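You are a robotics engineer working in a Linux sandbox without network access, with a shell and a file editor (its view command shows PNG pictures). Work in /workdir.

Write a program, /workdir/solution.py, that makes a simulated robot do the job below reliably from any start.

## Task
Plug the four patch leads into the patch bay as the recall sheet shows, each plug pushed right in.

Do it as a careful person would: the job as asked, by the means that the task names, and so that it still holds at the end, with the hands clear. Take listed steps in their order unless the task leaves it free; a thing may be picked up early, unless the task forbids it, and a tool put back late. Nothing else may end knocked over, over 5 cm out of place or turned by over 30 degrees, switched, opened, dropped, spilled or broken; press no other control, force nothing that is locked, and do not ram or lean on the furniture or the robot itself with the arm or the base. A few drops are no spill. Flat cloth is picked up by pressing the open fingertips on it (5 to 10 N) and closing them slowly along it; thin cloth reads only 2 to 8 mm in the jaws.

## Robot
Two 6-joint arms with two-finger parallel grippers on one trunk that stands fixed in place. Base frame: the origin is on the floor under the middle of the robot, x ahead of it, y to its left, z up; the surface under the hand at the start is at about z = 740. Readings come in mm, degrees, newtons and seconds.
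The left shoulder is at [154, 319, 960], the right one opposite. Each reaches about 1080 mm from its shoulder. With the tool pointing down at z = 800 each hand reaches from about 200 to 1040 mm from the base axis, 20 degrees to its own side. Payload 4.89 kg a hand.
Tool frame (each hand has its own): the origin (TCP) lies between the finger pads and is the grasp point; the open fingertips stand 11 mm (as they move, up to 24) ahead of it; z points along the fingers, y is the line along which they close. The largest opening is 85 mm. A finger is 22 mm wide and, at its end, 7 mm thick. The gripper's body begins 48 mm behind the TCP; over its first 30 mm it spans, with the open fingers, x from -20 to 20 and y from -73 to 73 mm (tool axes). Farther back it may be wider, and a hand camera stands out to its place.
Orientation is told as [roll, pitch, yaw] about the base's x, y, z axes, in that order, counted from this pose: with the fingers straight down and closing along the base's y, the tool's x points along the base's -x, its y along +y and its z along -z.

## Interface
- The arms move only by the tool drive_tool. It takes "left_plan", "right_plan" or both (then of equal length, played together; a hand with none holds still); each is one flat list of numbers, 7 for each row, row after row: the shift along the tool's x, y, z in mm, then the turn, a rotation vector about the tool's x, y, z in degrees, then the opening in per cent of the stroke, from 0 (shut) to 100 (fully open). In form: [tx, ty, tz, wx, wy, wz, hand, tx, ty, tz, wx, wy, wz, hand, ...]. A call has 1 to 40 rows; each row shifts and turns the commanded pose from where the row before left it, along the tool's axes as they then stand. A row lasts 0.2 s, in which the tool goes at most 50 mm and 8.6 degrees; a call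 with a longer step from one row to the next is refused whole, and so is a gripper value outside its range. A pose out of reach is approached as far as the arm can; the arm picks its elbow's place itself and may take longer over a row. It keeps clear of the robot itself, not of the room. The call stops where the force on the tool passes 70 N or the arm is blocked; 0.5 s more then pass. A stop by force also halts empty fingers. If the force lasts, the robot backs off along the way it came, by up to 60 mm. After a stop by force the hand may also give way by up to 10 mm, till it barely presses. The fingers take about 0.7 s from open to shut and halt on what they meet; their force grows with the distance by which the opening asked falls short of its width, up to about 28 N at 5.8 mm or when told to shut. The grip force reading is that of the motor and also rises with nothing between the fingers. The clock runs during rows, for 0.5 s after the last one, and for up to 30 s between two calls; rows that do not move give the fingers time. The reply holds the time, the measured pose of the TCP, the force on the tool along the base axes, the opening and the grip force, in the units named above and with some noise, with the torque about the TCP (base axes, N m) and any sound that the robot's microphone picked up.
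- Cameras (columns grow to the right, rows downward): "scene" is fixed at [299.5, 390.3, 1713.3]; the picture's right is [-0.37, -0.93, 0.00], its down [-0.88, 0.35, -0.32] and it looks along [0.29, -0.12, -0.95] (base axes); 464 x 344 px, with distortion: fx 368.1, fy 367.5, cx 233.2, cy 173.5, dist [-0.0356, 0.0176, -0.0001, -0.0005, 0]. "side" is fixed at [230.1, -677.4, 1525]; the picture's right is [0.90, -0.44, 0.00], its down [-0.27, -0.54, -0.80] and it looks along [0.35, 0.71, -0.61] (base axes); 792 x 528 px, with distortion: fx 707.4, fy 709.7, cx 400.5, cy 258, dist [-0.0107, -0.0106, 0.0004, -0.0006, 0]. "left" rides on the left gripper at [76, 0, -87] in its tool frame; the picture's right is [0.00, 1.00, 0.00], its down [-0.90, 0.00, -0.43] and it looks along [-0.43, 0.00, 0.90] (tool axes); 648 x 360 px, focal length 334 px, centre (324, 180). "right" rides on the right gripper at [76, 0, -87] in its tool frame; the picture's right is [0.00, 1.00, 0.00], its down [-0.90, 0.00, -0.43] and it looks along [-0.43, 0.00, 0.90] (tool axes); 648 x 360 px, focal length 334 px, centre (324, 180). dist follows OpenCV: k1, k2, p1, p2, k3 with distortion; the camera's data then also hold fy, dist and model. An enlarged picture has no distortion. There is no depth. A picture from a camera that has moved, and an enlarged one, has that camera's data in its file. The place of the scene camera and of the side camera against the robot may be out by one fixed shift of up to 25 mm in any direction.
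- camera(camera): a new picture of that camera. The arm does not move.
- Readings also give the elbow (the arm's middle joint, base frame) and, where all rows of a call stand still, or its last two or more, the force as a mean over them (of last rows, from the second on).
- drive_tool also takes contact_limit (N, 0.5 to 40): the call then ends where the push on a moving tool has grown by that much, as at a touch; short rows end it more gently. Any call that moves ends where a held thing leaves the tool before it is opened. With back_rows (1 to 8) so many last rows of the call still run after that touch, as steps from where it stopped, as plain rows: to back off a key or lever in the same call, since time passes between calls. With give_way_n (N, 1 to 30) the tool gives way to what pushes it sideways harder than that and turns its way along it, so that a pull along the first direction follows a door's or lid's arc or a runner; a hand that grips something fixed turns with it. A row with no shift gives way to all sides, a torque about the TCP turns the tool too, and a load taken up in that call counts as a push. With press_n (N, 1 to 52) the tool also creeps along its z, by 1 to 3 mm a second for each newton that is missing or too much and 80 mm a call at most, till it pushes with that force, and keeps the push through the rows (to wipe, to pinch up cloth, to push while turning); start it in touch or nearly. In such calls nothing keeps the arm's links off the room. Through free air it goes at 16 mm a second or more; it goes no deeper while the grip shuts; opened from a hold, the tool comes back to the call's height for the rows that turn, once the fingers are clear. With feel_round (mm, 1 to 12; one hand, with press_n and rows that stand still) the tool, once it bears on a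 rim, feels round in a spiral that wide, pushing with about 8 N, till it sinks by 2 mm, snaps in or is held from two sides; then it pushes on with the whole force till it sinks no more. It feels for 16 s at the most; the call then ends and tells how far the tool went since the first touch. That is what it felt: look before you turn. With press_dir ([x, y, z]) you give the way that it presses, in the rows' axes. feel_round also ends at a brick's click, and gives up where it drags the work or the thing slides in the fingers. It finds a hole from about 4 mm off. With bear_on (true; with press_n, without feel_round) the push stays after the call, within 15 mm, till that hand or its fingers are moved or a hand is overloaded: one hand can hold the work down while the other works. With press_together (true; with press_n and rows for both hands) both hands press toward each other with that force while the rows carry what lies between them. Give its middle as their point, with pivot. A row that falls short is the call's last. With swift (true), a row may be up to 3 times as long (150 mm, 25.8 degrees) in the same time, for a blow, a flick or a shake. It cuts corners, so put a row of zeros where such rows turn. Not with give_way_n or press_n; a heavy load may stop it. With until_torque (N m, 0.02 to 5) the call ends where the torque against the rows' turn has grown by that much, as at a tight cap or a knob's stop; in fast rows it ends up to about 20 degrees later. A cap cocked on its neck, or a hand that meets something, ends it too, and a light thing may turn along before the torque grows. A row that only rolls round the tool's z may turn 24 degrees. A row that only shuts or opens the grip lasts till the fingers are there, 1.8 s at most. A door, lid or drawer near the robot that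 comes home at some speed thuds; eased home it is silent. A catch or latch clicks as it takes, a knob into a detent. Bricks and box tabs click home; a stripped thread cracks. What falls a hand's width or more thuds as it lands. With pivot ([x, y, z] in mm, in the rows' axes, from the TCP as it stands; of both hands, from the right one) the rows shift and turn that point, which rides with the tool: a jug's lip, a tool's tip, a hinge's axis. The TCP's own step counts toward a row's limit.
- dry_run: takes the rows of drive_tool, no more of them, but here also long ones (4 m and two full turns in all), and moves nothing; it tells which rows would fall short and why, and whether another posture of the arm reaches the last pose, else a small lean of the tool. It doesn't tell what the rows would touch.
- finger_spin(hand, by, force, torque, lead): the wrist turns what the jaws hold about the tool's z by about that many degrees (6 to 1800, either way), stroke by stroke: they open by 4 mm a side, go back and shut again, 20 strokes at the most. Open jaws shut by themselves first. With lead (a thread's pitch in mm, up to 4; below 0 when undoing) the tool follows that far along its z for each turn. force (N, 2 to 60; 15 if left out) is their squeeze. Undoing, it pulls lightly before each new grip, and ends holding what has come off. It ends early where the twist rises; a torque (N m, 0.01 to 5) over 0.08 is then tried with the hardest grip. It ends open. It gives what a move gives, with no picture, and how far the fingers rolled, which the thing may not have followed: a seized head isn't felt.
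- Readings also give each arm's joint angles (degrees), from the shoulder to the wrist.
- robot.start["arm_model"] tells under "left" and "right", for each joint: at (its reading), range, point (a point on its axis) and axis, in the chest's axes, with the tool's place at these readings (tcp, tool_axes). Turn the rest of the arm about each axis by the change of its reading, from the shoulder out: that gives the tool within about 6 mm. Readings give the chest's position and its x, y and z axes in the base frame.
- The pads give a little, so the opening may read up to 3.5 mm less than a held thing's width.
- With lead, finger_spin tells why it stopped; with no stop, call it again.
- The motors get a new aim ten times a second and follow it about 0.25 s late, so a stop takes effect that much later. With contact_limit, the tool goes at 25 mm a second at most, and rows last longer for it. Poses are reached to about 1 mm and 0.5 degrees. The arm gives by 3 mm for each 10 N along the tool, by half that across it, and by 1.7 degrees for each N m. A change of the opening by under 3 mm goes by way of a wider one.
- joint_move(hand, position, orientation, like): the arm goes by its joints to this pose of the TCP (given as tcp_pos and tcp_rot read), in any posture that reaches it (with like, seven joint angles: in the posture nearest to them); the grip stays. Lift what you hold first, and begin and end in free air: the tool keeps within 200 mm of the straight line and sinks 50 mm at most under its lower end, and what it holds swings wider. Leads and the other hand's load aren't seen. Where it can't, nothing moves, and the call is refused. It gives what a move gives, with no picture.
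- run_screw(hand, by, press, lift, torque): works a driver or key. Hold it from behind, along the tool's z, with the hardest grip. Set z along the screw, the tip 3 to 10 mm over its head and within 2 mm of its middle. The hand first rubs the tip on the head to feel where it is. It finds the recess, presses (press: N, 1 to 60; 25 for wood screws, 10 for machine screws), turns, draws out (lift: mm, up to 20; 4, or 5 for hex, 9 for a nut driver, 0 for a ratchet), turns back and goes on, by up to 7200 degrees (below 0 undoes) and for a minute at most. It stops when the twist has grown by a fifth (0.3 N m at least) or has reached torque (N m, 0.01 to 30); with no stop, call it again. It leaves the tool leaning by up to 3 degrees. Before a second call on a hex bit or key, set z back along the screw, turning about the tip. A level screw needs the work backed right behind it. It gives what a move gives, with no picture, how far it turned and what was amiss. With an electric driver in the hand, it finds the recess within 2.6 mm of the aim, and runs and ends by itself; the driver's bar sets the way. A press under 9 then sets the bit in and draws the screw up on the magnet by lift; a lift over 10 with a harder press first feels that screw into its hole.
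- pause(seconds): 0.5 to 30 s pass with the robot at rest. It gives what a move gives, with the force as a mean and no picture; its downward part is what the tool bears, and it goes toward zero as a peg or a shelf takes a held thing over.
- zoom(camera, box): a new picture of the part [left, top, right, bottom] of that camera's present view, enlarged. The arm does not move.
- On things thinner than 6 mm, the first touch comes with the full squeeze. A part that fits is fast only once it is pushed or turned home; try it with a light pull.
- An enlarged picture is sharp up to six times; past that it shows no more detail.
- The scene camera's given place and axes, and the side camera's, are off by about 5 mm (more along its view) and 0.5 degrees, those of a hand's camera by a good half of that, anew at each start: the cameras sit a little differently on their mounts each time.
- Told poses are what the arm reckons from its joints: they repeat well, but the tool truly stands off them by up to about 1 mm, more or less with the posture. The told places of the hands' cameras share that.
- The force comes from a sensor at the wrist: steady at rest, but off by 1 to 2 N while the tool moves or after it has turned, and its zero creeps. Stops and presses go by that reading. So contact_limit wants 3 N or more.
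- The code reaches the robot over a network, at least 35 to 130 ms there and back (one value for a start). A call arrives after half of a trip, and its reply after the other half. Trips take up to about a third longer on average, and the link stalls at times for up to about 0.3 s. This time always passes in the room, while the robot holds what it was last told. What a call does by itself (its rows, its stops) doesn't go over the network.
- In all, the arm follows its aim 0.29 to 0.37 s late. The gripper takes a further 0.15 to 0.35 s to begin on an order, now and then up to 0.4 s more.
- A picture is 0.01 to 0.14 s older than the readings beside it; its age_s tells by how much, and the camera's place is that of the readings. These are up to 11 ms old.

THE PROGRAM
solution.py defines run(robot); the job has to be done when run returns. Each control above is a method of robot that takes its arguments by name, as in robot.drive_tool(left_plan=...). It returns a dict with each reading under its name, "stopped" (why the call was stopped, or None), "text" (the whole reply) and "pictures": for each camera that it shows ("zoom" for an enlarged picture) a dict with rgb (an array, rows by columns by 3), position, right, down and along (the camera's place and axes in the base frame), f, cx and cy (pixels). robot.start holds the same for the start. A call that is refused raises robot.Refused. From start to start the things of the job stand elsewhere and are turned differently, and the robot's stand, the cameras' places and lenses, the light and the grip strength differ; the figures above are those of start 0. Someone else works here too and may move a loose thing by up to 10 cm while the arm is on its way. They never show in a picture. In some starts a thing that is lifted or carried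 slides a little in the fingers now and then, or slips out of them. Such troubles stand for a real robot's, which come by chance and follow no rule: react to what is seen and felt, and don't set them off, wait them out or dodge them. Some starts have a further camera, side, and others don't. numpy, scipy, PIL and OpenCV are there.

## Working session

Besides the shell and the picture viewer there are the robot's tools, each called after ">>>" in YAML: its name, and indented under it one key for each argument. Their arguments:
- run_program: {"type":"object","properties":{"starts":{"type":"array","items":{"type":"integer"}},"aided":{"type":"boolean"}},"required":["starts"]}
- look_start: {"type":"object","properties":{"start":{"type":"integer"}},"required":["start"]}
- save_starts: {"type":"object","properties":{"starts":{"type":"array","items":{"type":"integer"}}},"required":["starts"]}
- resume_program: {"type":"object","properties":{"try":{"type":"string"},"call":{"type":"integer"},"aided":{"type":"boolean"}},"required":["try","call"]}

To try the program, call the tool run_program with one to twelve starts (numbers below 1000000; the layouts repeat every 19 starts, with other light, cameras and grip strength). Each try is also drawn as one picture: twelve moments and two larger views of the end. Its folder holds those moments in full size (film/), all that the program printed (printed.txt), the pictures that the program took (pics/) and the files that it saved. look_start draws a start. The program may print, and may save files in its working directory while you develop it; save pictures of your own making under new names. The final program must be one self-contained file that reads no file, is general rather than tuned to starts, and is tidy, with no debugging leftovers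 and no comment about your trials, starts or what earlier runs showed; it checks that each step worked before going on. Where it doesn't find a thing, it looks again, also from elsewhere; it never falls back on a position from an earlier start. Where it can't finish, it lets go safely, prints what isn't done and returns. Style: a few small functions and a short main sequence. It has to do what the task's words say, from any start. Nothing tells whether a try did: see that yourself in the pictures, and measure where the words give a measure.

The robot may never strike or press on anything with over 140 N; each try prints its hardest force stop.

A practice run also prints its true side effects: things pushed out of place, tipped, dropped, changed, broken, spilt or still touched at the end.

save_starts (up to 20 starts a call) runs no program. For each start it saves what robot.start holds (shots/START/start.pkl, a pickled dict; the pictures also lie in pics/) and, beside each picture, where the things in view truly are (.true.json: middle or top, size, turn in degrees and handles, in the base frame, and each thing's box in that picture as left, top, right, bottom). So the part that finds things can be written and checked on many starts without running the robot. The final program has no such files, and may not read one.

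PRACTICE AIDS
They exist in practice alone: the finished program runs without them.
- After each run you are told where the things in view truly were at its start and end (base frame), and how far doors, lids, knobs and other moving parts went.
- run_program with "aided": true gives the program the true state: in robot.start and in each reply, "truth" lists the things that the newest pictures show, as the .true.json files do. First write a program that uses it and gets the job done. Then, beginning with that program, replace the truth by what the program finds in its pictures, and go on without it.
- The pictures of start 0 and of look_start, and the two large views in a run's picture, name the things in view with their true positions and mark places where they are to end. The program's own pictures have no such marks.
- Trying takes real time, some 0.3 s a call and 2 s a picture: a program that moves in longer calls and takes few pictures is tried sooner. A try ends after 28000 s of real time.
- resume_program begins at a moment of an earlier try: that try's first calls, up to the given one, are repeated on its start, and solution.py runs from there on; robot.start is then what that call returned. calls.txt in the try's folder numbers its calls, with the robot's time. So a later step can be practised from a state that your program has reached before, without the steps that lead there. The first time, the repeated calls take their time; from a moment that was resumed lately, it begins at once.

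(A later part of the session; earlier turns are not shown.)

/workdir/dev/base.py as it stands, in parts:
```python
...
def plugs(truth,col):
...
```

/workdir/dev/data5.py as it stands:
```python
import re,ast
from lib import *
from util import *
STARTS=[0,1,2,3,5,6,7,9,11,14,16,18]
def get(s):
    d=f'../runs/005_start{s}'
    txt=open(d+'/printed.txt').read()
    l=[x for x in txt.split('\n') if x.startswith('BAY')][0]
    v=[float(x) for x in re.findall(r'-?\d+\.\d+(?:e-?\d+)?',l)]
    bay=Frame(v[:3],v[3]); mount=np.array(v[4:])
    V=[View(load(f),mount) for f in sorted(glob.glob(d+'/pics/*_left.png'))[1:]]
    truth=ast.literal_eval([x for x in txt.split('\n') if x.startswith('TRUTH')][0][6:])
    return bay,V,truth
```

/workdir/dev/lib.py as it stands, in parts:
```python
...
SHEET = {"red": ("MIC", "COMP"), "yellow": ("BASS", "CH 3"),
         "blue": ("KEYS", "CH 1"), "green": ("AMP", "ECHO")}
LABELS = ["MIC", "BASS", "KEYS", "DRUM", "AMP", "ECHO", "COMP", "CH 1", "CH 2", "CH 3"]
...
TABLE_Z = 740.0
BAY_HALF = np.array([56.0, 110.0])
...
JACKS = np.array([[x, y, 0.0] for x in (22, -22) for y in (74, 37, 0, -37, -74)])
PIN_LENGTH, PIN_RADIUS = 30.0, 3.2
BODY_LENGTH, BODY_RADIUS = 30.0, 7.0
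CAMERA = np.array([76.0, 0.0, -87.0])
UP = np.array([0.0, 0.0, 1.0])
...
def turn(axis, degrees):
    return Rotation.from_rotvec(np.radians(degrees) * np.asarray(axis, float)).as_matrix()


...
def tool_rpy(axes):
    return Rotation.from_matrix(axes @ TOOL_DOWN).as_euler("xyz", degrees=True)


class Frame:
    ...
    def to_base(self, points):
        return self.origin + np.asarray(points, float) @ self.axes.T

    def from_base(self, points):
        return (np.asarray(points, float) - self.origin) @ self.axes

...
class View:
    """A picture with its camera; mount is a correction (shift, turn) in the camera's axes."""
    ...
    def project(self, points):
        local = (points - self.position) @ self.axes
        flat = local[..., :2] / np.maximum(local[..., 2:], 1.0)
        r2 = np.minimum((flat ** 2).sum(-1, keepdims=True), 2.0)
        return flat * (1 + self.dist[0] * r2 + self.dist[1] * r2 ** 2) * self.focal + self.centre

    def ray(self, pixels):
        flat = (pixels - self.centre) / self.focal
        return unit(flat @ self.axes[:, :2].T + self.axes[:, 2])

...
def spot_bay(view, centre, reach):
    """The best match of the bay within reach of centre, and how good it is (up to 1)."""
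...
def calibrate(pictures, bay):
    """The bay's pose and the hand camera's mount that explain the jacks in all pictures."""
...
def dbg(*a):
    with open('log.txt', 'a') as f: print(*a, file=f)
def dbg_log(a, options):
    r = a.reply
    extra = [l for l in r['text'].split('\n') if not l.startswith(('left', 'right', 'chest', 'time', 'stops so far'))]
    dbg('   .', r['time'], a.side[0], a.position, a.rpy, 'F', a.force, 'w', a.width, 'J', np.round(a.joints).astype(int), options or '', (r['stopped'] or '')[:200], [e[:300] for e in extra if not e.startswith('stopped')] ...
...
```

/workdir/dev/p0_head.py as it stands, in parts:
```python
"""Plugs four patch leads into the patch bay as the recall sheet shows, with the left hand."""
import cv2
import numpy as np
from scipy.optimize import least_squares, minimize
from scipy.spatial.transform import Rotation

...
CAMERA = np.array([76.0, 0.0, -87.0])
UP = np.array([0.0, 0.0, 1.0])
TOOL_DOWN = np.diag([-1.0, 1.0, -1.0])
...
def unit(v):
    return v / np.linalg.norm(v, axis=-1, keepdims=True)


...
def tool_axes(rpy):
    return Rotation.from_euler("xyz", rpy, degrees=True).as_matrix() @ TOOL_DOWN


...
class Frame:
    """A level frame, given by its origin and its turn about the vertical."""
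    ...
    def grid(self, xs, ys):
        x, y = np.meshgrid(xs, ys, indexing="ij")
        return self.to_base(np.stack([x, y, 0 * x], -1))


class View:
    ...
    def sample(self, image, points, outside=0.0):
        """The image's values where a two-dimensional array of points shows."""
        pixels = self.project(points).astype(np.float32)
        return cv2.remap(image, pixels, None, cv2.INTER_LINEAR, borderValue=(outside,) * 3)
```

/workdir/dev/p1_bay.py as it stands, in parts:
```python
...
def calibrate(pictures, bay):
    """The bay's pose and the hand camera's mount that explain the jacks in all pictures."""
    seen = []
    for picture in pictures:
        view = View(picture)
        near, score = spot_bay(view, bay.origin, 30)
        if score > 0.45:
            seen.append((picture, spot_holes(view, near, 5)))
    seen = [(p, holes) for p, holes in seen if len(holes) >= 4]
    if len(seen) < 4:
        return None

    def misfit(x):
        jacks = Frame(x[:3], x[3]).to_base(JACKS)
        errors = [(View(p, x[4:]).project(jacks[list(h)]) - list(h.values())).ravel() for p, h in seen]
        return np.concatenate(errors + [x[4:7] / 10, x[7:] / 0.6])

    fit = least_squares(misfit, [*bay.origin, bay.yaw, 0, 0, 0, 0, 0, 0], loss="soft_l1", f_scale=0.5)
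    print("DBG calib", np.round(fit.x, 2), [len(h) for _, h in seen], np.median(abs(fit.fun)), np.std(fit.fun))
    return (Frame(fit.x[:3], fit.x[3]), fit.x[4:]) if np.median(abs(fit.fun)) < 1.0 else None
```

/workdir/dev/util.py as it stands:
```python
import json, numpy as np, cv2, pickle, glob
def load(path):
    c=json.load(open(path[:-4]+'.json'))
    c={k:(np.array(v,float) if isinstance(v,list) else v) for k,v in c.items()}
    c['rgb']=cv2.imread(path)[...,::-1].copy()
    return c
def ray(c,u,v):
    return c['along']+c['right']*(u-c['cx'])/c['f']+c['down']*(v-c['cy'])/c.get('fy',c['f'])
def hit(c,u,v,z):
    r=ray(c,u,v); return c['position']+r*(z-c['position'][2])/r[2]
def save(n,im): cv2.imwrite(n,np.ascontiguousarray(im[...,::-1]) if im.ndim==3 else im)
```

```bash
cd /workdir/dev; cat ../shots/0/pics/000_scene.true.json | tr -d ' \n' | cut -c1-600; echo; python3 - <<'E'
from lib import *
import json,glob,pickle
for s in range(19):
    T={}
    for f in glob.glob(f'../shots/{s}/pics/*.true.json'):
        t=json.load(open(f)); t=t if isinstance(t,list) else t.get('things',t)
        for o in t: T[(o['name'],tuple(o['centre']))]=o
    d=pickle.load(open(f'../shots/{s}/start.pkl','rb'))
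    c=spot_bay(View(d['pictures']['scene']),[750,200],350)[0].origin
    kit=sorted([(round(o['centre'][1]-c[1]),round(o['centre'][0]-c[0]),o['name'][:5]) for o in T.values() if 'plug' not in o['name'] and 'patch' not in o['name']],reverse=True)[:2]
    pl=[(o['name'][0],round(o['centre'][0]-c[0]),round(o['centre'][1]-c[1])) for o in T.values() if 'plug' in o['name']]
    print(s,np.round(c[:2]),kit,'y-',min(pl,key=lambda p:p[2]),'y+',max(pl,key=lambda p:p[2]),'x-',min(pl,key=lambda p:p[1]),'x+',max(pl,key=lambda p:p[1]))
E
```

```text
{"time_s":0.0,"things":[{"name":"redpatchlead","centre":[734.0,390.0,744.0],"corners":[[653.0,411.0,747.0],[657.0,363.0,747.0],[802.0,381.0,743.0],[801.0,406.0,742.0]],"top_z":747.0,"box":[165,123,199,173]},{"name":"redplug","centre":[623.0,363.0,748.0],"size":[14.0,14.0,72.0],"yaw":-152.0,"tilt":92,"foot_top_z":[740.0,756.0],"box":[197,164,208,188]},{"name":"redplug","centre":[619.0,410.0,747.0],"size":[14.0,14.0,72.0],"yaw":114.0,"tilt":90,"foot_top_z":[740.0,754.0],"box":[181,172,192,196]},{"name":"yellowpatchlead","centre":[792.0,533.0,744.0],"corners":[[709.0,529.0,747.0],[726.0,484.0,747

0 [716. 187.] [(-237, -46, 'oscil'), (-237, -176, 'slide')] y- ('g', -188, -102) y+ ('y', -39, 331) x- ('g', -234, -88) x+ ('y', -22, 286)
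1 [777. 223.] [(-223, -187, 'slide'), (-223, -252, 'thumb')] y- ('g', -238, -129) y+ ('y', -141, 362) x- ('g', -285, -123) x+ ('y', -137, 314)
2 [793. 116.] [(-216, -153, 'slide'), (-216, -218, 'thumb')] y- ('g', -239, -61) y+ ('y', -155, 287) x- ('g', -239, -61) x+ ('r', -10, 161)
3 [801. 135.] [(-235, -161, 'slide'), (-235, -226, 'thumb')] y- ('g', -140, -140) y+ ('y', -125, 317) x- ('g', -187, -135) x+ ('r', -64, 220)
4 [821. 138.] [(-238, -181, 'slide'), (-238, -246, 'thumb')] y- ('b', -104, -123) y+ ('y', -63, 349) x- ('g', -268, -99) x+ ('y', -63, 349)
5 [748. 164.] [(-264, -28, 'oscil'), (-264, -158, 'slide')] y- ('g', -222, -153) y+ ('y', -47, 287) x- ('g', -222, -153) x+ ('y', -26, 244)
6 [767. 247.] [(-247, -177, 'slide'), (-247, -242, 'thumb')] y- ('g', -217, -99) y+ ('y', -195, 297) x- ('g', -262, -83) x+ ('b', -123, -75)
7 [902. 220.] [(-270, -162, 'slide'), (-270, -227, 'thumb')] y- ('g', -249, -166) y+ ('y', -42, 284) x- ('g', -249, -166) x+ ('y', -25, 240)
8 [914. 205.] [(-255, -174, 'slide'), (-255, -239, 'thumb')] y- ('g', -179, -171) y+ ('y', -93, 361) x- ('g', -227, -164) x+ ('y', -93, 361)
9 [859. 121.] [(-221, -169, 'slide'), (-221, -234, 'thumb')] y- ('g', -151, -103) y+ ('y', -47, 363) x- ('g', -198, -91) x+ ('y', -47, 363)
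10 [792. 120.] [(-220, -152, 'slide'), (-220, -217, 'thumb')] y- ('b', -93, -108) y+ ('y', -42, 349) x- ('g', -243, -105) x+ ('y', -14, 310)
11 [820. 156.] [(-256, -180, 'slide'), (-256, -245, 'thumb')] y- ('b', -176, -138) y+ ('y', -173, 290) x- ('g', -273, -30) x+ ('r', -47, 218)
12 [829. 174.] [(-274, -189, 'slide'), (-274, -254, 'thumb')] y- ('g', -195, -208) y+ ('y', -94, 306) x- ('g', -236, -183) x+ ('y', -94, 306)
13 [863. 156.] [(-256, -173, 'slide'), (-256, -238, 'thumb')] y- ('g', -203, -184) y+ ('y', -145, 358) x- ('g', -248, -169) x+ ('r', -68, 133)
14 [818. 129.] [(-229, -178, 'slide'), (-229, -243, 'thumb')] y- ('g', -148, -124) y+ ('y', -184, 312) x- ('g', -193, -107) x+ ('r', -137, 146)
15 [707. 171.] [(-271, -37, 'oscil'), (-271, -167, 'slide')] y- ('b', -110, -179) y+ ('y', -99, 343) x- ('g', -265, -149) x+ ('b', -63, -167)
16 [764. 231.] [(-231, -174, 'slide'), (-231, -239, 'thumb')] y- ('g', -261, -1) y+ ('y', -152, 303) x- ('g', -261, -1) x+ ('b', -123, 85)
17 [718. 213.] [(-263, -178, 'slide'), (-263, -243, 'thumb')] y- ('b', -113, -183) y+ ('y', -109, 338) x- ('g', -277, 2) x+ ('b', -66, -175)
18 [879. 137.] [(-237, -139, 'slide'), (-237, -204, 'thumb')] y- ('b', -87, -23) y+ ('y', -142, 303) x- ('g', -237, 62) x+ ('b', -87, -23)
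```

```bash
cd /workdir/dev; python3 - <<'E'
import re
s=open('p0_head.py').read()
s=s.replace('import cv2\nimport numpy as np\nfrom scipy.optimize import least_squares, minimize\n','from itertools import product\n\nimport cv2\nimport numpy as np\nfrom scipy.optimize import least_squares\nfrom scipy.spatial import cKDTree\n')
open('p0_head.py','w').write(s)
s=open('p1_bay.py').read()
s=s.replace('print("DBG calib"','dbg("calib"')
open('p1_bay.py','w').write(s)
E
cat > p2_arm.py <<'E'


# ---------------------------------------------------------------- the arms

class Trouble(Exception):
    """A step didn't work out."""


class Arm:
    """One arm. A pose is a position and [roll, pitch, yaw]; moves start from the measured pose."""

    def __init__(self, robot, side):
        self.robot, self.side, self.mount, self.heard = robot, side, np.zeros(6), ""
        self.take(robot.start)
        self.opening = self.width

    def take(self, reply):
        self.position = np.array(reply[self.side + "_tcp_pos"], float)
        self.rpy = np.array(reply[self.side + "_tcp_rot"], float)
        self.axes = tool_axes(self.rpy)
        self.force = np.array(reply[self.side + "_force"], float)
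        self.width = reply[self.side + "_gripper_width"]
        self.heard += "".join(line for line in reply["text"].splitlines() if line.startswith("heard"))
        self.reply = reply  # dbg

    def drive(self, rows, **options):
        """Runs the rows; tells whether they ran to their end."""
        percent = float(np.clip(self.opening / 0.85, 0, 100))
        for first in range(0, len(rows), 40):
            plan = [float(x) for row in rows[first:first + 40] for x in (*row, percent)]
            reply = self.robot.drive_tool(**{self.side + "_plan": plan}, **options)
            self.take(reply)
            dbg_log(self, options)
            if reply["stopped"]:
                return False
        return True

    def follow(self, poses, rest=1, **options):
        rows, position, axes = [], self.position, self.axes
        for point, rpy in poses:
            turned = tool_axes(rpy)
            spin = Rotation.from_matrix(axes.T @ turned).as_rotvec(degrees=True)
            rows.append([*axes.T @ (point - position), *spin])
            position, axes = point, turned
        return self.drive(rows + [STILL] * rest, **options)

    def move(self, position, rpy=None, step=30.0, **options):
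        goal = (position, self.rpy if rpy is None else rpy)
        return self.follow(between([(self.position, self.rpy), goal], step), **options)

    def grip(self, opening):
        self.opening = opening
        self.drive([STILL] * 2)

    def look(self, box=None):
        if box is None:
            reply = self.robot.camera(camera=self.side)
            dbg_picture(self, reply)
            return View(reply["pictures"][self.side], self.mount)
        reply = self.robot.zoom(camera=self.side, box=box)
        dbg_picture(self, reply)
        return View(reply["pictures"]["zoom"], self.mount)


def between(stops, step):
    """Poses, one a row, along straight lines through the stops."""
    poses = []
    for start, end in zip(stops, stops[1:]):
        (p0, r0), (p1, r1) = np.array(start, float), np.array(end, float)
        count = np.ceil(max(np.linalg.norm(p1 - p0) / step, np.linalg.norm(r1 - r0) / min(6.5, step / 3)))
        poses += [(p0 + (p1 - p0) * t, r0 + (r1 - r0) * t) for t in np.arange(1, count + 1) / max(count, 1)]
    return poses


def viewpoint(target, distance, rpy, above=9.0):
    """The tool pose whose camera sees target from that far, so many degrees above its axis."""
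    angle = np.radians(25.5 + above)
    sight = np.array([-np.sin(angle), 0, np.cos(angle)])
    return np.asarray(target) - tool_axes(rpy) @ (CAMERA + sight * distance), np.array(rpy, float)


def hand_spheres(opening):
    """The hand as rows of x, y, z and radius in the tool's axes; the fingertips come first."""
    h = opening / 2
    finger = [[x, y, 24, 0] for x in (-11, 11) for y in (h, h + 7.5)]
    finger += [[x, h + 3.75, z, 4] for x in (-7, 0, 7) for z in (19, 11, 3)]
    finger += [[x, h + y, z, 9] for x in (-7, 7) for y, z in ((14, -5), (22, -18))]
    finger += [[x, h + 7 + (6 - h) * t, -20 - 57 * t, 9] for x in (-12, 12) for t in (0, 0.25, 0.5, 0.75)]
    finger += [[0, h + 25.5 + (31.5 - h) * t, -27 - 39 * t, 13] for t in (0, 0.33, 0.67, 1)]
    body = [[0, 12, -95, 39], [0, -12, -95, 39], [0, 0, -125, 45], [-50, 0, -112, 24], [82, 0, -100, 28],
            [63, 0, -122, 18], [45, 0, -140, 18]] + [[0, 0, z, 50] for z in (-165, -200, -235, -262)]
    return np.array([[x, side * y, z, r] for x, y, z, r in finger for side in (1, -1)] + body, float)


def arm_spheres(positions, axes):
    """The left wrist and forearm for many tool poses, and by how much each is within the arm's reach."""
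    wrist = positions - 242 * axes[..., 2] - SHOULDER
    swing = np.arctan2(wrist[:, 1], wrist[:, 0]) + np.arcsin(134 / np.maximum(np.hypot(*wrist.T[:2]), 134))
    out = np.stack([np.cos(swing), np.sin(swing), 0 * swing], -1)
    left = np.cross(UP, out)
    neck = unit(np.cross(axes[..., 2], left))
    knuckle = wrist - 100 * neck
    end = knuckle + 134 * left
    span = np.linalg.norm(end, axis=1, keepdims=True)
    ahead = (span ** 2 + 425 ** 2 - 392 ** 2) / (2 * span)
    elbow = (ahead * end + np.sqrt(np.maximum(425 ** 2 - ahead ** 2, 0)) * np.cross(end, left)) / span
    centres = [knuckle - 12 * left, knuckle + 67 * left, end + 8 * left]
    centres += [end + (elbow - end) * t for t in (0.15, 0.3, 0.5)]
    roll = np.degrees(np.arccos(np.clip(-(neck * axes[..., 0]).sum(-1), -1, 1)))
    spare = np.minimum(np.minimum(806 - span[:, 0], span[:, 0] - 250), 3 * (168 - roll))
    return np.stack(centres, 1) + SHOULDER, spare
E
python3 - <<'E'
s=open('p0_head.py').read()
s=s.replace('UP = np.array([0.0, 0.0, 1.0])','SHOULDER = np.array([60.0, 420.0, 960.0])\nSTILL = [0.0] * 6\nUP = np.array([0.0, 0.0, 1.0])')
open('p0_head.py','w').write(s)
E
python3 - <<'E'
# wall profile test on the 005 data
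import sys; sys.path.insert(0,'.')
from data5 import *
for s in STARTS:
    bay,V,tr=get(s)
    out=[]
    for v in (V[6],V[7]):
        F=Frame([bay.origin[0],bay.origin[1],740],0)
        ys=np.arange(300,600,2.0)
        im=np.log(v.sample(v.rgb,F.grid(np.arange(-260,-60,4.),ys)).astype(float)+8)
        st=np.linalg.norm(np.median(im[:,3:]-im[:,:-3],0),axis=1)
        k=np.argmax(st>0.5*st.max())
        out.append((round(ys[k]+3+bay.origin[1]),round(st.max(),2),round(np.median(st[:k]),3),round(st[:max(k-4,1)].max(),2)))
    print(s,round(bay.origin[1]),out)
E
```

```text
0 197 [(630, np.float64(0.62), np.float64(0.019), np.float64(0.07)), (632, np.float64(1.47), np.float64(0.018), np.float64(0.07))]
1 232 [(679, np.float64(0.62), np.float64(0.02), np.float64(0.09)), (681, np.float64(1.53), np.float64(0.021), np.float64(0.07))]
2 122 [(581, np.float64(0.47), np.float64(0.013), np.float64(0.07)), (581, np.float64(1.32), np.float64(0.017), np.float64(0.07))]
3 130 [(581, np.float64(0.51), np.float64(0.019), np.float64(0.1)), (583, np.float64(1.64), np.float64(0.026), np.float64(0.08))]
5 168 [(579, np.float64(0.65), np.float64(0.022), np.float64(0.07)), (581, np.float64(1.56), np.float64(0.023), np.float64(0.07))]
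6 252 [(679, np.float64(0.62), np.float64(0.018), np.float64(0.09)), (681, np.float64(1.27), np.float64(0.024), np.float64(0.34))]
7 215 [(630, np.float64(0.79), np.float64(0.022), np.float64(0.07)), (632, np.float64(1.83), np.float64(0.025), np.float64(0.08))]
9 142 [(581, np.float64(0.69), np.float64(0.021), np.float64(0.07)), (581, np.float64(1.56), np.float64(0.021), np.float64(0.07))]
11 150 [(581, np.float64(0.79), np.float64(0.025), np.float64(0.08)), (581, np.float64(1.49), np.float64(0.026), np.float64(0.08))]
14 131 [(580, np.float64(0.45), np.float64(0.012), np.float64(0.08)), (582, np.float64(1.44), np.float64(0.019), np.float64(0.07))]
16 240 [(679, np.float64(0.63), np.float64(0.014), np.float64(0.08)), (681, np.float64(1.14), np.float64(0.02), np.float64(0.08))]
18 120 [(581, np.float64(0.43), np.float64(0.023), np.float64(0.09)), (581, np.float64(0.99), np.float64(0.027), np.float64(0.12))]
```

```bash
cd /workdir/dev; cat > p3_see.py <<'E'


# ---------------------------------------------------------------- finding the leads

# Colours as (log red/green, log green/blue), counted from the white of the bay's labels.
LEAD_TINTS = {"red": (0.98, 0.02), "yellow": (0.25, 0.93), "blue": (-0.33, -0.57), "green": (-0.61, 0.43)}
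OTHER_TINTS = [(0.0, 0.0), (-0.04, -0.13), (0.27, 0.28), (0.42, 0.40), (0.50, 0.20)]


def tint(rgb):
    logs = np.log(np.asarray(rgb, np.float32) + 8)
    return logs[..., :2] - logs[..., 1:]


def label_white(view, bay):
    strips = bay.grid([-49, -38.5, 38.5, 49], np.arange(-90, 90, 2.0))
    return np.median(tint(view.sample(view.rgb, strips)).reshape(-1, 2), axis=0)


def colour_masks(rgb, white):
    """For each lead, how surely each pixel has its colour (0 to 1)."""
    tints = tint(cv2.GaussianBlur(rgb.astype(np.float32), (0, 0), 0.7)) - np.float32(white)
    far = [np.linalg.norm(tints - np.float32(t), axis=-1) for t in [*LEAD_TINTS.values(), *OTHER_TINTS]]
    return {colour: np.clip(0.5 + (np.min(far[:k] + far[k + 1:], axis=0) - far[k]) / 0.3, 0, 1)
            for k, colour in enumerate(LEAD_TINTS)}


def clear_of_fingers(view, position, axes, opening):
    """The pixels that the hand's own fingers don't hide."""
    clear = np.ones(view.rgb.shape[:2], np.uint8)
    for *centre, radius in hand_spheres(opening):
        point = position + axes @ centre
        depth = (point - view.position) @ view.axes[:, 2]
        if centre[2] > -70 and depth > 20:
            pixel = view.project(point).astype(int).tolist()
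            cv2.circle(clear, pixel, int((radius + 1) * view.focal[0] / depth), 0, -1)
    return clear


def find_wall(view, bay):
    """How far to the left the table reaches."""
    ys = np.arange(260, 640, 2.0)
    table = Frame([*bay.origin[:2], TABLE_Z], 0).grid(np.arange(-250, -50, 4.0), ys)
    logs = np.log(view.sample(view.rgb, table).astype(float) + 8)
    steps = np.linalg.norm(np.median(logs[:, 3:] - logs[:, :-3], axis=0), axis=1)
    return bay.origin[1] + ys[np.argmax(steps > min(0.25, 0.5 * steps.max()))]


class Plug:
    """The middle of a plug's body and the way its pin points."""

    def __init__(self, colour, centre, way, quality=1.0):
        self.colour, self.quality = colour, quality
        self.centre, self.way = np.array(centre, float), unit(np.array(way, float))

    def at(self, along):
        return self.centre + np.multiply.outer(along, self.way)

    def __repr__(self):  # dbg
        return f"<{self.colour} {np.round(self.centre, 1)} {np.round(self.way * 100)} q{self.quality:.2f}>"  # dbg


def outline_distance(eye, rays, plug, first, last, radius):
    """By how many mm each ray passes a stretch of the plug's axis of that radius; below 0 it hits."""
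    offset = eye - plug.centre
    start, slope = offset @ plug.way, rays @ plug.way
    side, drift = offset - start * plug.way, rays - slope[:, None] * plug.way
    lean = np.maximum(np.linalg.norm(drift, axis=-1), 1e-6)
    nearest = -(drift @ side) / lean ** 2
    passing = np.linalg.norm(side + nearest[:, None] * drift, axis=-1)
    along = abs(start + nearest * slope - (first + last) / 2) - (last - first) / 2
    beyond = along * lean - np.sqrt(np.maximum(radius ** 2 - passing ** 2, 0)) * abs(slope)
    return np.maximum(passing - radius, beyond)


class Patch:
    """The pixels of one view around a plug, to hold the plug's outline against."""

    def __init__(self, view, plug, size=32.0):
        scale = view.focal[0] / max((plug.centre - view.position) @ view.axes[:, 2], 50.0)
        span = np.arange(-size * scale, size * scale, max(1, round(scale * 0.6)))
        disc = np.stack(np.meshgrid(span, span), -1).reshape(-1, 2)
        pixels = np.round(disc[np.linalg.norm(disc, axis=1) < size * scale] + view.project(plug.centre))
        pixels = pixels[((pixels >= 0) & (pixels < view.rgb.shape[1::-1])).all(1)].astype(int)
        pixels = pixels[view.clear[pixels[:, 1], pixels[:, 0]] > 0]
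        self.eye, self.rays = view.position, view.ray(pixels)
        self.seen = view.masks[plug.colour][pixels[:, 1], pixels[:, 0]]
        self.blur = max(0.6 / scale, 0.3)

    def distances(self, plug):
        return (outline_distance(self.eye, self.rays, plug, -BODY_LENGTH / 2, BODY_LENGTH / 2, BODY_RADIUS),
                outline_distance(self.eye, self.rays, plug, -BODY_LENGTH / 2 - 13, 0.0, 3.3))

    def misfit(self, plug):
        distance = np.minimum(*self.distances(plug))
        return (0.5 - 0.5 * np.tanh(distance / (2 * self.blur)) - self.seen) * self.blur

    def quality(self, plug):
        """How well the colour fills the body and shuns its flanks and pin; None if out of view."""
        body, tail = self.distances(plug)
        pin = outline_distance(self.eye, self.rays, plug, 0.0, BODY_LENGTH / 2 + 14, 3.0)
        inside, around = body < -1.2, (body > 1.5) & (body < 4.5) & (tail > 1.5)
        if inside.sum() < 12 or around.sum() < 12:
            return None
        share = lambda part, otherwise: self.seen[part].mean() if part.any() else otherwise
        return (self.seen[inside].mean() - self.seen[around].mean()
                - 0.3 * share((pin < 0) & (body > 1.5), 0) - 0.3 * (1 - share((tail < -1.5) & (body > 1.5), 1)))


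def plug_quality(patches, plug):
    scores = sorted(q for q in (patch.quality(plug) for patch in patches) if q is not None)
    return float(np.mean(scores[len(scores) > 2:])) if len(scores) >= min(2, len(patches)) else 0.0


def fit_plug(views, guess, trust=0.02):
    """The pose near guess whose outline fits the colour in all the views."""
    patches = [Patch(view, guess) for view in views]
    across = np.linalg.svd(guess.way[None])[2][1:]
    posed = lambda x: Plug(guess.colour, guess.centre + x[:3], guess.way + x[3:] @ across / 15)

    def misfit(x):
        plug = posed(x)
        sunk = np.maximum(TABLE_Z + BODY_RADIUS - 1.5 - plug.at([-15, 15])[:, 2], 0)
        return np.concatenate([patch.misfit(plug) for patch in patches] + [2 * sunk, trust * x])

    plug = posed(least_squares(misfit, np.zeros(5), x_scale=5.0, max_nfev=20, ftol=1e-3).x)
    plug.quality = plug_quality(patches, plug)
    return plug


def plug_near(views, colour, point):
    """The plug that best explains a thick spot of colour, trying every way that it may point."""
    patches = [Patch(view, Plug(colour, point, UP), 24.0) for view in views]
    ways = [turn(UP, a) @ turn([0, 1, 0], b)[:, 0] for b in (0, 30, 60, -30) for a in range(0, 360, 20)]
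    way = max(ways, key=lambda w: plug_quality(patches, Plug(colour, point, w)))
    plug = fit_plug(views, Plug(colour, point, way))
    return max((fit_plug(views, Plug(colour, plug.centre, sign * plug.way)) for sign in (1, -1)),
               key=lambda p: p.quality)


def find_clouds(views, bay):
    """For each colour, the points of space that show that colour in all the views."""
    spans = np.arange(-340, 180, 4.0), np.arange(-260, 480, 4.0), np.arange(4, 240, 4.0)
    grid = np.stack(np.meshgrid(*spans, indexing="ij"), -1).reshape(len(spans[0]), -1, 3)
    grid = np.float32(grid + [*bay.origin[:2], TABLE_Z])
    codes = []
    for view in views:
        masks = [cv2.dilate(np.uint8(mask > 0.5), np.ones((3, 3), np.uint8)) for mask in view.masks.values()]
        code = view.clear * (16 + sum(mask << k for k, mask in enumerate(masks)))
        codes.append(cv2.remap(code, view.project(grid).astype(np.float32), None, cv2.INTER_NEAREST))
    count = sum(code >> 4 for code in codes)
    return {colour: grid[sum(code >> k & 1 for code in codes) >= np.maximum(count, 3)]
            for k, colour in enumerate(LEAD_TINTS)}
E
cat > p4_plan.py <<'E'


# ---------------------------------------------------------------- planning

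def triad(first, second):
    third = unit(np.cross(first, second))
    return np.column_stack([first, np.cross(third, first), third])


def tool_for(held, plug, back):
    """The tool's position and axes that bring the held plug to the pose of plug, from the side back."""
    axes = triad(plug.way, back) @ triad(held.way, -UP).T
    return plug.centre - axes @ held.centre, axes


def hold(colour, slant, depth):
    """A plug in the tool's axes: its pin slants ahead on the camera's side, depth within the fingertips."""
    sin, cos = np.sin(np.radians(slant)), np.cos(np.radians(slant))
    x = min(0.0, depth / max(2 * sin, 1e-6) - 11)
    way = np.array([cos, 0, sin])
    return Plug(colour, [x, 0, 24 - (depth - (x + 11) * sin) / abs(cos)] + GRIP_BACK * way, way)


class Room:
    """What is known of the table: the bay, the wall, the leads, and which jacks hold their plugs."""

    def __init__(self, bay):
        self.bay, self.home = bay, bay.origin.copy()
        self.wall, self.kit, self.white = bay.origin[1] + 400, bay.origin[1] - 180, None
        self.views, self.loose, self.clouds, self.seated = [], [], {}, set()

    def plug_in(self, jack, height=0.0):
        colour = next(colour for colour, jacks in SHEET.items() if jack in jacks)
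        return Plug(colour, self.bay.to_base(JACKS[LABELS.index(jack)] + UP * (BODY_LENGTH / 2 + height)), -UP)

    def clearance(self, positions, axes, opening):
        """For each tool pose, the room that hand and arm have to everything but the loose leads."""
        hand = hand_spheres(opening)
        arm, spare = arm_spheres(positions, axes)
        centres = np.concatenate([positions[:, None] + hand[:, :3] @ axes.transpose(0, 2, 1), arm], 1)
        radii = np.concatenate([hand[:, 3], np.full(arm.shape[1], 54.0)])
        x, y, z = np.moveaxis(centres - [0, 0, TABLE_Z], -1, 0)
        local = self.bay.from_base(centres)
        outside = np.concatenate([abs(local[..., :2]) - BAY_HALF - 2, local[..., 2:] - 0.5], -1)
        gaps = [np.linalg.norm(np.maximum(outside, 0), axis=-1) + np.minimum(outside.max(-1), 0),
                np.where(z > radii, z + 20, z), self.wall - 8 - y, np.maximum(y - self.kit, z - 70),
                0.86 * (self.home[0] + 85 + 0.6 * z - x)]
        for jack in self.seated:
            offset = centres - self.plug_in(jack).centre
            offset[..., 2] = np.maximum(offset[..., 2] - 18, 0)
            gaps.append(np.linalg.norm(offset, axis=-1) - BODY_RADIUS)
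        return np.minimum((np.min(gaps, 0) - radii).min(1), spare)

    def crowding(self, positions, axes, opening, plug, colours):
        """For each tool pose, how deep the hand reaches into those leads, apart from plug itself."""
        points = [self.clouds[colour] for colour in colours]
        points += [p.at(np.arange(-15, 46, 5.0)) for p in self.loose if p is not plug and p.colour in colours]
        points = np.concatenate(points + [np.zeros((1, 3))])
        if plug.colour in colours:
            points = points[cKDTree(plug.at(np.arange(-60, 30, 3.0))).query(points)[0] > 14]
        hand = hand_spheres(opening)
        centres = positions[:, None] + hand[:, :3] @ axes.transpose(0, 2, 1)
        gaps = cKDTree(points).query(centres, distance_upper_bound=60)[0] - hand[:, 3]
        return np.clip(3 - gaps, 0, 8).sum(1) / 40


class Grasp:
    def __init__(self, plug, held, back, position, axes, opening, cost):
        self.plug, self.held, self.back, self.opening, self.cost = plug, held, back, opening, cost
        self.position, self.axes, self.direct = position, axes, False


def grasp_at(plug, slant, skew, roll, depth):
    """One way to take a plug. A skew grasp turns the plug straight as the fingers shut."""
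    level = UP if abs(plug.way[2]) < 0.95 else np.array([-1.0, 0, 0])
    back = turn(plug.way, roll) @ triad(plug.way, level)[:, 1]
    way = turn(back, skew) @ plug.way
    held = hold(plug.colour, slant, depth)
    position, axes = tool_for(held, Plug(plug.colour, plug.at(-GRIP_BACK) + GRIP_BACK * way, way), back)
    cost = 0.03 * abs(min(slant, 180 - slant) - 48) + 0.03 * abs(skew) + 0.005 * abs(roll) + 0.3 * (8.5 - depth)
    grasp = Grasp(plug, held, back, position, axes, OPENING + 0.45 * abs(skew), cost)
    grasp.style = slant, skew, roll, depth
    return grasp


def best_insertion(room, held, jack):
    """The side from which the held plug best goes into the jack, and what that costs."""
    backs = [-turn(UP, room.bay.yaw + azimuth)[:, 0] for azimuth in AZIMUTHS]
    positions, axes = map(np.array, zip(*[tool_for(held, room.plug_in(jack), back) for back in backs]))
    others = [colour for colour in SHEET if colour != held.colour]
    gap, cost = np.inf, 0.012 * abs(AZIMUTHS)
    for up, out in ((0, 0), (25, 0), (HOVER, 0), (0, 40), (HOVER, 50), (HOVER, 100)):
        shifted = positions + UP * up - axes[..., 2] * out
        gap = np.minimum(gap, room.clearance(shifted, axes, OPENING))
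        cost = cost + 0.3 * room.crowding(shifted, axes, OPENING, held, others)
    cost = np.where(gap > 0, cost + 0.1 * np.maximum(5 - gap, 0), np.inf)
    return backs[cost.argmin()], cost.min()


def best_grasp(room, plug, jack):
    """The cheapest grasp, or None; one that doesn't lead into the jack costs a stop on the table."""
    styles = product((0, 20, 35, 45, 55, 180), (0, 15, -15, 30, -30),
                     (0, 12, -12, 25, -25, 45, -45, 70, -70, 100, -100, 140, -140, 180), (8.5, 6.3, 4.0))
    grasps = [grasp_at(plug, *style) for style in styles if abs(style[2]) < 50 or plug.centre[2] > TABLE_Z + 12]
    grasps = [g for g in grasps if g.axes[2, 2] < -0.5 and abs(tool_rpy(g.axes)[2]) < 172]
    inserting = {s: best_insertion(room, hold(plug.colour, s, 6.3), jack)[1] for s in (35, 45, 55)}
    best = None
    for opening in {g.opening for g in grasps}:
        group = [g for g in grasps if g.opening == opening]
        positions, axes, backs = (np.array([getattr(g, k) for g in group]) for k in ("position", "axes", "back"))
        gaps = np.min([room.clearance(positions + backs * d, axes, opening) for d in (0, 30, APPROACH)], 0)
        crowding = sum(room.crowding(positions + backs * d, axes, opening, plug, SHEET) * share
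                       for d, share in ((0, 1.0), (20, 0.3), (50, 0.3)))
        for grasp, gap, crowd in zip(group, gaps, crowding):
            onward = inserting.get(grasp.style[0], np.inf) if grasp.style[3] > 5 else np.inf
            grasp.direct = onward < np.inf
            grasp.cost += crowd + 0.1 * max(5 - gap, 0) + (0.5 * min(onward, 5) if grasp.direct else 5)
            if gap > 0 and (best is None or grasp.cost < best.cost):
                best = grasp
    return best


def free_spot(room, plug, held):
    """Where in front of the bay to lay the held plug, so that it can be taken well."""
    others = np.concatenate([room.clouds[c] for c in SHEET if c != plug.colour] + [np.zeros((1, 3))])
    others = cKDTree(others[:, :2])
    anchors = [room.plug_in(jack).centre for jack in SHEET[plug.colour] if jack in room.seated]
    best = (np.inf, None)
    for x, y, azimuth in product((-205, -175, -145), range(-90, 271, 30), (135, 180, 225, 270)):
        spot = Plug(plug.colour, [*room.bay.origin[:2] + [x, y], TABLE_Z + BODY_RADIUS], turn(UP, azimuth)[:, 0])
        pull = spot.centre - (anchors[0] if anchors else plug.at(-120))
        poses = tool_for(held, spot, UP), tool_for(hold(plug.colour, 45, 6.3), spot, UP)
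        positions, axes = map(np.array, zip(*poses))
        if room.clearance(positions + UP * 3, axes, 50).min() < 0 or anchors and np.linalg.norm(pull) > 230:
            continue
        free = others.query(spot.at([-40, 0, 30])[:, :2])[0].min()
        cost = 0.1 * max(45 - free, 0) - 1.5 * unit(pull) @ spot.way + np.linalg.norm(spot.centre - plug.centre) / 150
        best = min(best, (cost, spot), key=lambda pair: pair[0])
    return best[1]
E
cat > p5_act.py <<'E'


# ---------------------------------------------------------------- moving and looking

def path_clearance(room, poses, opening):
    positions, axes = np.array([p for p, _ in poses]), np.array([tool_axes(r) for _, r in poses])
    return room.clearance(positions, axes, opening).min()


def travel(hand, room, position, rpy, level=1010.0, vias=None):
    """Takes the hand to a pose, crossing the table no lower than level."""
    start, goal = (hand.position, hand.rpy), (np.asarray(position, float), np.asarray(rpy, float))
    routes = []
    for inward in (0.0, 0.5, 1.0):
        raised = [(p + max(level - p[2], 0) * np.array([-inward, -0.2 * inward, 1]), r) for p, r in (start, goal)]
        front = np.array([room.home[0] - 210, room.home[1] + 40, level])
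        for via in vias or ([], [(front, (start[1] + goal[1]) / 2)], [(front, start[1]), (front, goal[1])]):
            routes.append(between([start, raised[0], *via, raised[1], goal], 30.0))
    route = max(routes, key=lambda poses: min(path_clearance(room, poses, hand.opening), 0.0))
    dbg("travel", routes.index(route) if route is routes[0] else "detour", round(path_clearance(room, route, hand.opening), 1))
    if not hand.follow(route, rest=2):
        raise Trouble("the hand was stopped on its way")


def look(hand, room, box=None):
    view = hand.look(box)
    view.masks = colour_masks(view.rgb, room.white)
    view.clear = clear_of_fingers(view, hand.position, hand.axes, hand.width)
    return view


def go_and_see(hand, room, target, distance, rpy):
    """Aims the camera at target, from a place nearer to the robot where that is out of reach."""
    position, rpy = viewpoint(target, distance, rpy)
    for _ in range(30):
        if path_clearance(room, [(position, rpy)], hand.opening) > 5:
            break
        position = position - [8, 0, 3]
    travel(hand, room, position, rpy, level=min(position[2], 1010.0))


def find_bay(robot, hand):
    """Finds the bay and sets the hand camera right by its jacks."""
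    bay, score = spot_bay(View(robot.start["pictures"]["scene"]), [750, 200], 350)
    hand.move([*hand.position[:2], 1070], [0, 0, 0])
    for x, y in ((650, 180), (780, 180), (700, 0), (700, 300)):
        if score < 0.6:
            hand.move(*viewpoint([x, y, TABLE_Z], 520, [0, 0, 0]), rest=2)
            bay, score = spot_bay(hand.look(), [x, y], 250)
        if score < 0.6:
            continue
        room, pictures = Room(bay), []
        for distance, rpy in ((300, [0, 0, 0]), (200, [0, 10, -60]), (200, [0, -20, 0]), (200, [0, 10, 60])):
            go_and_see(hand, room, bay.origin, distance, np.add(rpy, [0, 0, bay.yaw]))
            pictures.append(hand.look().picture)
        result, score = calibrate(pictures, bay), 0.0
        if result:
            room, hand.mount = Room(result[0]), result[1]
            room.white = label_white(View(pictures[0], hand.mount), room.bay)
            return room
    return None


def survey(hand, room):
    """Looks at the table from four sides and notes where the leads are."""
    hand.opening = 0.0
    first, room.views = not room.views, []
    for x, y, distance, rpy in ((-100, 80, 520, [0, -28, 0]), (-85, 50, 540, [20, 0, 0]),
                                (-50, 90, 440, [0, 14, 0]), (-85, 170, 530, [0, 0, 0])):
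        go_and_see(hand, room, [*room.home[:2] + [x, y], TABLE_Z], distance, rpy)
        room.views.append(look(hand, room))
    room.wall = find_wall(room.views[-1], room.bay) if first else room.wall
    room.clouds = find_clouds(room.views, room.bay)
    room.loose = dbg_plugs(hand, room)
    room.kit = min([room.kit] + [plug.centre[1] - 40 for plug in room.loose if first])
    dbg("SURVEY wall", room.wall, "kit", room.kit, room.loose, {c: len(p) for c, p in room.clouds.items()})


# ---------------------------------------------------------------- handling a plug

def settled(plug):
    """A plug that lies almost flat on the table does lie flat."""
    if abs(plug.centre[2] - TABLE_Z - BODY_RADIUS) < 2.0 and abs(plug.way[2]) < 0.12:
        return Plug(plug.colour, [*plug.centre[:2], TABLE_Z + BODY_RADIUS], plug.way * [1, 1, 0], plug.quality)
    return plug


def in_hand(hand, room, held):
    """Where the plug sits in the fingers now."""
    view = look(hand, room, [180, 160, 468, 320])
    view.clear[:] = 1
    plug = fit_plug([view], Plug(held.colour, hand.position + hand.axes @ held.centre, hand.axes @ held.way), 0.3)
    seen = Plug(held.colour, (plug.centre - hand.position) @ hand.axes, plug.way @ hand.axes, plug.quality)
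    dbg("in hand: expected", held, "seen", seen, "true", dbg_held(hand, held))
    return held


def pick(hand, room, grasp):
    """Takes the plug and lifts it; gives its pose in the tool's axes."""
    hand.opening = grasp.opening
    travel(hand, room, grasp.position + grasp.back * APPROACH, tool_rpy(grasp.axes))
    view = look(hand, room)
    plug = fit_plug(room.views + [view], grasp.plug)
    dbg("close look", grasp.plug, "->", plug, Patch(view, plug).quality(plug), "true", dbg_near(hand, plug))
    plug = dbg_near(hand, plug)
    grasp = grasp_at(settled(plug), *grasp.style)
    rpy = tool_rpy(grasp.axes)
    hand.move(grasp.position + grasp.back * 12, rpy, step=15.0)
    hand.move(grasp.position, rpy, step=4.0, contact_limit=6)
    hand.grip(0.0)
    if not 11.5 < hand.width < 16.5:
        raise Trouble("the fingers missed the plug")
    hand.move(hand.position + grasp.back * APPROACH, step=15.0)
    return in_hand(hand, room, grasp.held)


def let_go(hand, way):
    hand.grip(OPENING)
    hand.move(hand.position + way, step=20.0)


def lay_down(hand, room, plug, held):
    spot = free_spot(room, plug, held)
    dbg("lay down at", spot)
    position, axes = tool_for(held, spot, UP)
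    travel(hand, room, position + UP * 20, tool_rpy(axes), level=840.0)
    hand.move(position, step=4.0, contact_limit=6)
    let_go(hand, UP * APPROACH)


def insert(hand, room, held, jack):
    back, cost = best_insertion(room, held, jack)
    dbg("insert", jack, "back", back * 100, cost)
    position, axes = tool_for(held, room.plug_in(jack), back)
    rpy, gate = tool_rpy(axes), position + UP * HOVER - axes[:, 2] * 60
    via = (np.array([room.bay.origin[0] - 170, gate[1], 880.0]), (hand.rpy + 2 * rpy) / 3)
    travel(hand, room, gate, rpy, level=850.0, vias=[[via], []])
    hand.move(position + UP * HOVER, rpy, step=15.0)
    look(hand, room)
    held = in_hand(hand, room, held)
    hand.move(position + UP * (PIN_LENGTH + 3), rpy, step=8.0, contact_limit=8)
    hand.heard = ""
    hand.drive([STILL] * 5, press_n=17, press_dir=(-hand.axes[2]).tolist(), feel_round=6)
    dbg("pressed", hand.position - position, hand.heard)
    if "snap" not in hand.heard:
        hand.drive([STILL] * 12, press_n=19, press_dir=(-hand.axes[2]).tolist())
        dbg("pressed again", hand.position - position, hand.heard)
    in_hand(hand, room, held)
    if "snap" in hand.heard:
        room.seated.add(jack)
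    let_go(hand, -hand.axes[:, 2] * 110)


def next_job(room):
    """The jack to fill next and the grasp for it."""
    jobs = []
    for rank, colour in enumerate(("yellow", "blue", "red", "green")):
        jacks = [jack for jack in SHEET[colour] if jack not in room.seated]
        for plug in room.loose:
            if jacks and plug.colour == colour and (grasp := best_grasp(room, settled(plug), jacks[0])):
                jobs.append((grasp.cost + 1.5 * rank + 10 * len(jacks), jacks[0], grasp))
                dbg("  option", plug, jacks[0], grasp.style, grasp.direct, round(grasp.cost, 2))
    return min(jobs, key=lambda job: job[0])[1:] if jobs else (None, None)


def run(robot):
    hand = Arm(robot, "left")
    Arm(robot, "right").move([400, -380, 1120], [0, 0, 0])
    room = find_bay(robot, hand)
    for _ in range(12):
        survey(hand, room)
        jack, grasp = next_job(room)
        if not grasp:
            break
        dbg("JOB", jack, grasp.plug, grasp.style, grasp.direct)
        try:
            held = pick(hand, room, grasp)
            if grasp.direct:
                insert(hand, room, held, jack)
            else:
                lay_down(hand, room, grasp.plug, held)
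        except Trouble as trouble:
            dbg("TROUBLE", trouble)
            let_go(hand, UP * 40)
    print(sorted(room.seated))
E
python3 - <<'E'
s=open('p0_head.py').read()
s=s.replace('CAMERA = np','GRIP_BACK, OPENING, APPROACH, HOVER = 6.0, 25.0, 70.0, 60.0\nAZIMUTHS = np.arange(-75, 76, 15.0)\nCAMERA = np')
open('p0_head.py','w').write(s)
E
cat > dbg.py <<'E'


import pickle
np.set_printoptions(precision=1, suppress=True, linewidth=220)
DBG = dict(truth=[], n=0)
def dbg(*a):
    with open('log.txt', 'a') as f: print(*a, file=f)
def dbg_log(a, options):
    r = a.reply
    extra = [l for l in r['text'].split('\n') if not l.startswith(('left', 'right', 'chest', 'time', 'stops so far'))]
    dbg('   .', r['time'], a.side[0], a.position, a.rpy, 'F', a.force, 'w', a.width, r[a.side + '_gripper_force'], [k for k in options], (r['stopped'] or '')[:200], [e[:300] for e in extra if not e.startswith('stopped')] or '')
def dbg_picture(a, r):
    DBG['truth'] = r.get('truth', []); DBG['n'] += 1
    DBG.setdefault('recent', []).append(DBG['truth'])
    pic = list(r['pictures'].values())[0]
    with open('data.pkl', 'ab') as f:
        pickle.dump(dict(n=DBG['n'], time=r['time'], truth=DBG['truth'], position=a.position, rpy=a.rpy, width=a.width, mount=a.mount, pic={k: v for k, v in pic.items() if k != 'rgb'}), f)
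    dbg('   picture', DBG['n'], r['time'])
def dbg_true(tr):
    out = []
    for col in SHEET:
        L = [t for t in tr if t['name'] == col + ' patch lead']
        for t in tr:
            if t['name'] == col + ' plug' and L:
                c = np.array(t['centre']); ends = [e for e in L[0]['corners'] if abs(np.linalg.norm(c - e) - 34) < 2.5]
                if ends:
                    e = min(ends, key=lambda e: abs(np.degrees(np.arccos(unit(np.array(e) - c)[2])) - t['tilt']) / 3 + abs(np.linalg.norm(c - e) - 34))
                    out.append(Plug(col, c - 9 * unit(c - e), c - e))
    return out
def dbg_plugs(hand, room):
    out = []
    for tr in DBG['recent'][-4:][::-1]:
        out += [p for p in dbg_true(tr) if all(np.linalg.norm(p.centre - q.centre) > 6 for q in out)]
    return [p for p in out if all(np.linalg.norm(p.centre - room.plug_in(j).centre) > 10 for j in room.seated)]
def dbg_near(hand, plug):
    P = [p for p in dbg_true(DBG['truth']) if p.colour == plug.colour and np.linalg.norm(p.centre - plug.centre) < 30]
    return min(P, key=lambda p: np.linalg.norm(p.centre - plug.centre)) if P else plug
def dbg_held(hand, held):
    p = dbg_near(hand, Plug(held.colour, hand.position + hand.axes @ held.centre, hand.axes @ held.way, -1))
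    return Plug(p.colour, (p.centre - hand.position) @ hand.axes, p.way @ hand.axes, p.quality)
E
cat > build.sh <<'E'
cd /workdir/dev; cat p0_head.py p1_bay.py p2_arm.py p3_see.py p4_plan.py p5_act.py dbg.py > lib.py; cp lib.py ../solution.py
E
sh build.sh; cat > t4.py <<'E'
from data5 import *
import time
for s in STARTS:
    bay,V,tr=get(s)
    room=Room(bay); room.wall=find_wall(V[6],bay); room.loose=dbg_true(tr); room.clouds={c:np.zeros((0,3)) for c in SHEET}
    room.kit=min([room.kit]+[p.centre[1]-40 for p in room.loose])
    t=time.time(); out=[]
    for p in room.loose:
        g=best_grasp(room,settled(p),SHEET[p.colour][0])
        out.append(p.colour[0]+':'+(f'{g.style}{"" if g.direct else "S"}{g.cost:.1f}'.replace(' ','') if g else '--'))
    print(s,round(time.time()-t,1),' '.join(out))
# check IK against the start readings
ax=tool_axes([0,0,0])[None]; print(arm_spheres(np.array([[391,544.3,1000.5]]),ax))
E
python3 t4.py
```

```text
0 2.6 r:(35,0,0,6.3)1.1 r:(45,0,0,6.3)0.8 y:-- y:-- b:(0,0,0,6.3)S7.4 b:(45,0,0,6.3)0.8 g:(45,0,0,6.3)0.8 g:(45,0,0,6.3)0.8
1 2.5 r:(35,0,0,6.3)1.1 r:(35,-15,0,6.3)1.5 y:(45,-30,0,6.3)1.7 y:-- b:(45,0,0,6.3)0.8 b:(45,0,0,6.3)0.8 g:(45,0,0,6.3)0.8 g:(45,0,0,6.3)0.8
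2 2.5 r:(35,30,0,6.3)2.0 r:(20,0,0,6.3)S6.5 y:(45,0,0,6.3)0.8 y:(45,0,0,6.3)0.8 b:(55,30,0,6.3)2.2 b:(45,0,0,6.3)0.8 g:(45,0,0,6.3)0.8 g:(45,0,0,6.3)0.8
3 2.5 r:(45,15,0,6.3)1.4 r:(45,0,0,6.3)0.8 y:(45,-15,0,6.3)1.2 y:(55,-15,0,6.3)1.3 b:(45,0,0,6.3)0.8 b:(45,0,0,6.3)0.8 g:(45,0,0,6.3)0.8 g:(45,0,0,6.3)0.8
5 2.5 r:(35,0,0,6.3)1.1 r:(35,0,0,6.3)1.1 y:-- y:-- b:(45,30,0,6.3)1.7 b:(35,0,0,6.3)1.1 g:(45,0,0,6.3)0.8 g:(45,0,0,6.3)0.8
6 2.5 r:(45,0,0,6.3)0.8 r:(45,-15,0,6.3)1.2 y:(45,0,0,6.3)0.8 y:(55,-15,0,6.3)1.3 b:(55,30,0,6.3)2.2 b:(45,0,0,6.3)0.8 g:(45,0,0,6.3)0.8 g:(45,0,0,6.3)0.8
7 2.5 r:(45,0,0,6.3)0.8 r:(45,0,0,6.3)0.8 y:-- y:-- b:(45,0,0,6.3)0.8 b:(45,0,0,6.3)0.8 g:(45,0,0,6.3)0.8 g:(45,0,0,6.3)0.8
9 2.5 r:(45,0,0,6.3)0.8 r:(45,0,0,6.3)0.8 y:(35,-30,0,6.3)2.0 y:-- b:(45,0,0,6.3)0.8 b:(45,0,0,6.3)0.8 g:(45,0,0,6.3)0.8 g:(45,0,0,6.3)0.8
11 2.5 r:(35,0,0,6.3)1.1 r:(35,0,0,6.3)1.1 y:(45,-15,0,6.3)1.2 y:(55,-15,0,6.3)1.5 b:(45,0,0,6.3)0.8 b:(45,0,0,6.3)0.8 g:(45,0,0,6.3)0.8 g:(45,0,0,6.3)0.8
14 2.2 r:(45,30,0,6.3)1.7 r:(45,0,0,6.3)0.8 y:-- y:-- b:(0,0,0,6.3)S7.1 b:(35,0,0,6.3)1.1 g:(45,0,0,6.3)0.8
16 1.6 r:(35,0,0,6.3)1.1 r:(45,0,0,6.3)0.8 y:(45,-15,0,6.3)1.2 y:(45,-30,0,6.3)1.7 g:(45,0,0,6.3)0.8 g:(45,0,0,6.3)0.8
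18 2.2 r:(35,0,0,6.3)1.1 r:(35,0,0,6.3)1.1 y:(45,0,0,6.3)0.8 y:(45,-15,0,6.3)1.2 b:-- b:(45,0,0,6.3)0.8 g:(45,0,0,6.3)0.8 g:(45,0,0,6.3)1.0
(array([[[ 325.9,  467.5, 1242.5],
        [ 272.1,  525.4, 1242.5],
        [ 221.1,  580.4, 1242.5],
        [ 185.4,  536.3, 1259.9],
        [ 144.2,  498.1, 1277.4],
        [  89.3,  447.2, 1300.6]]]), array([112.5]))
```

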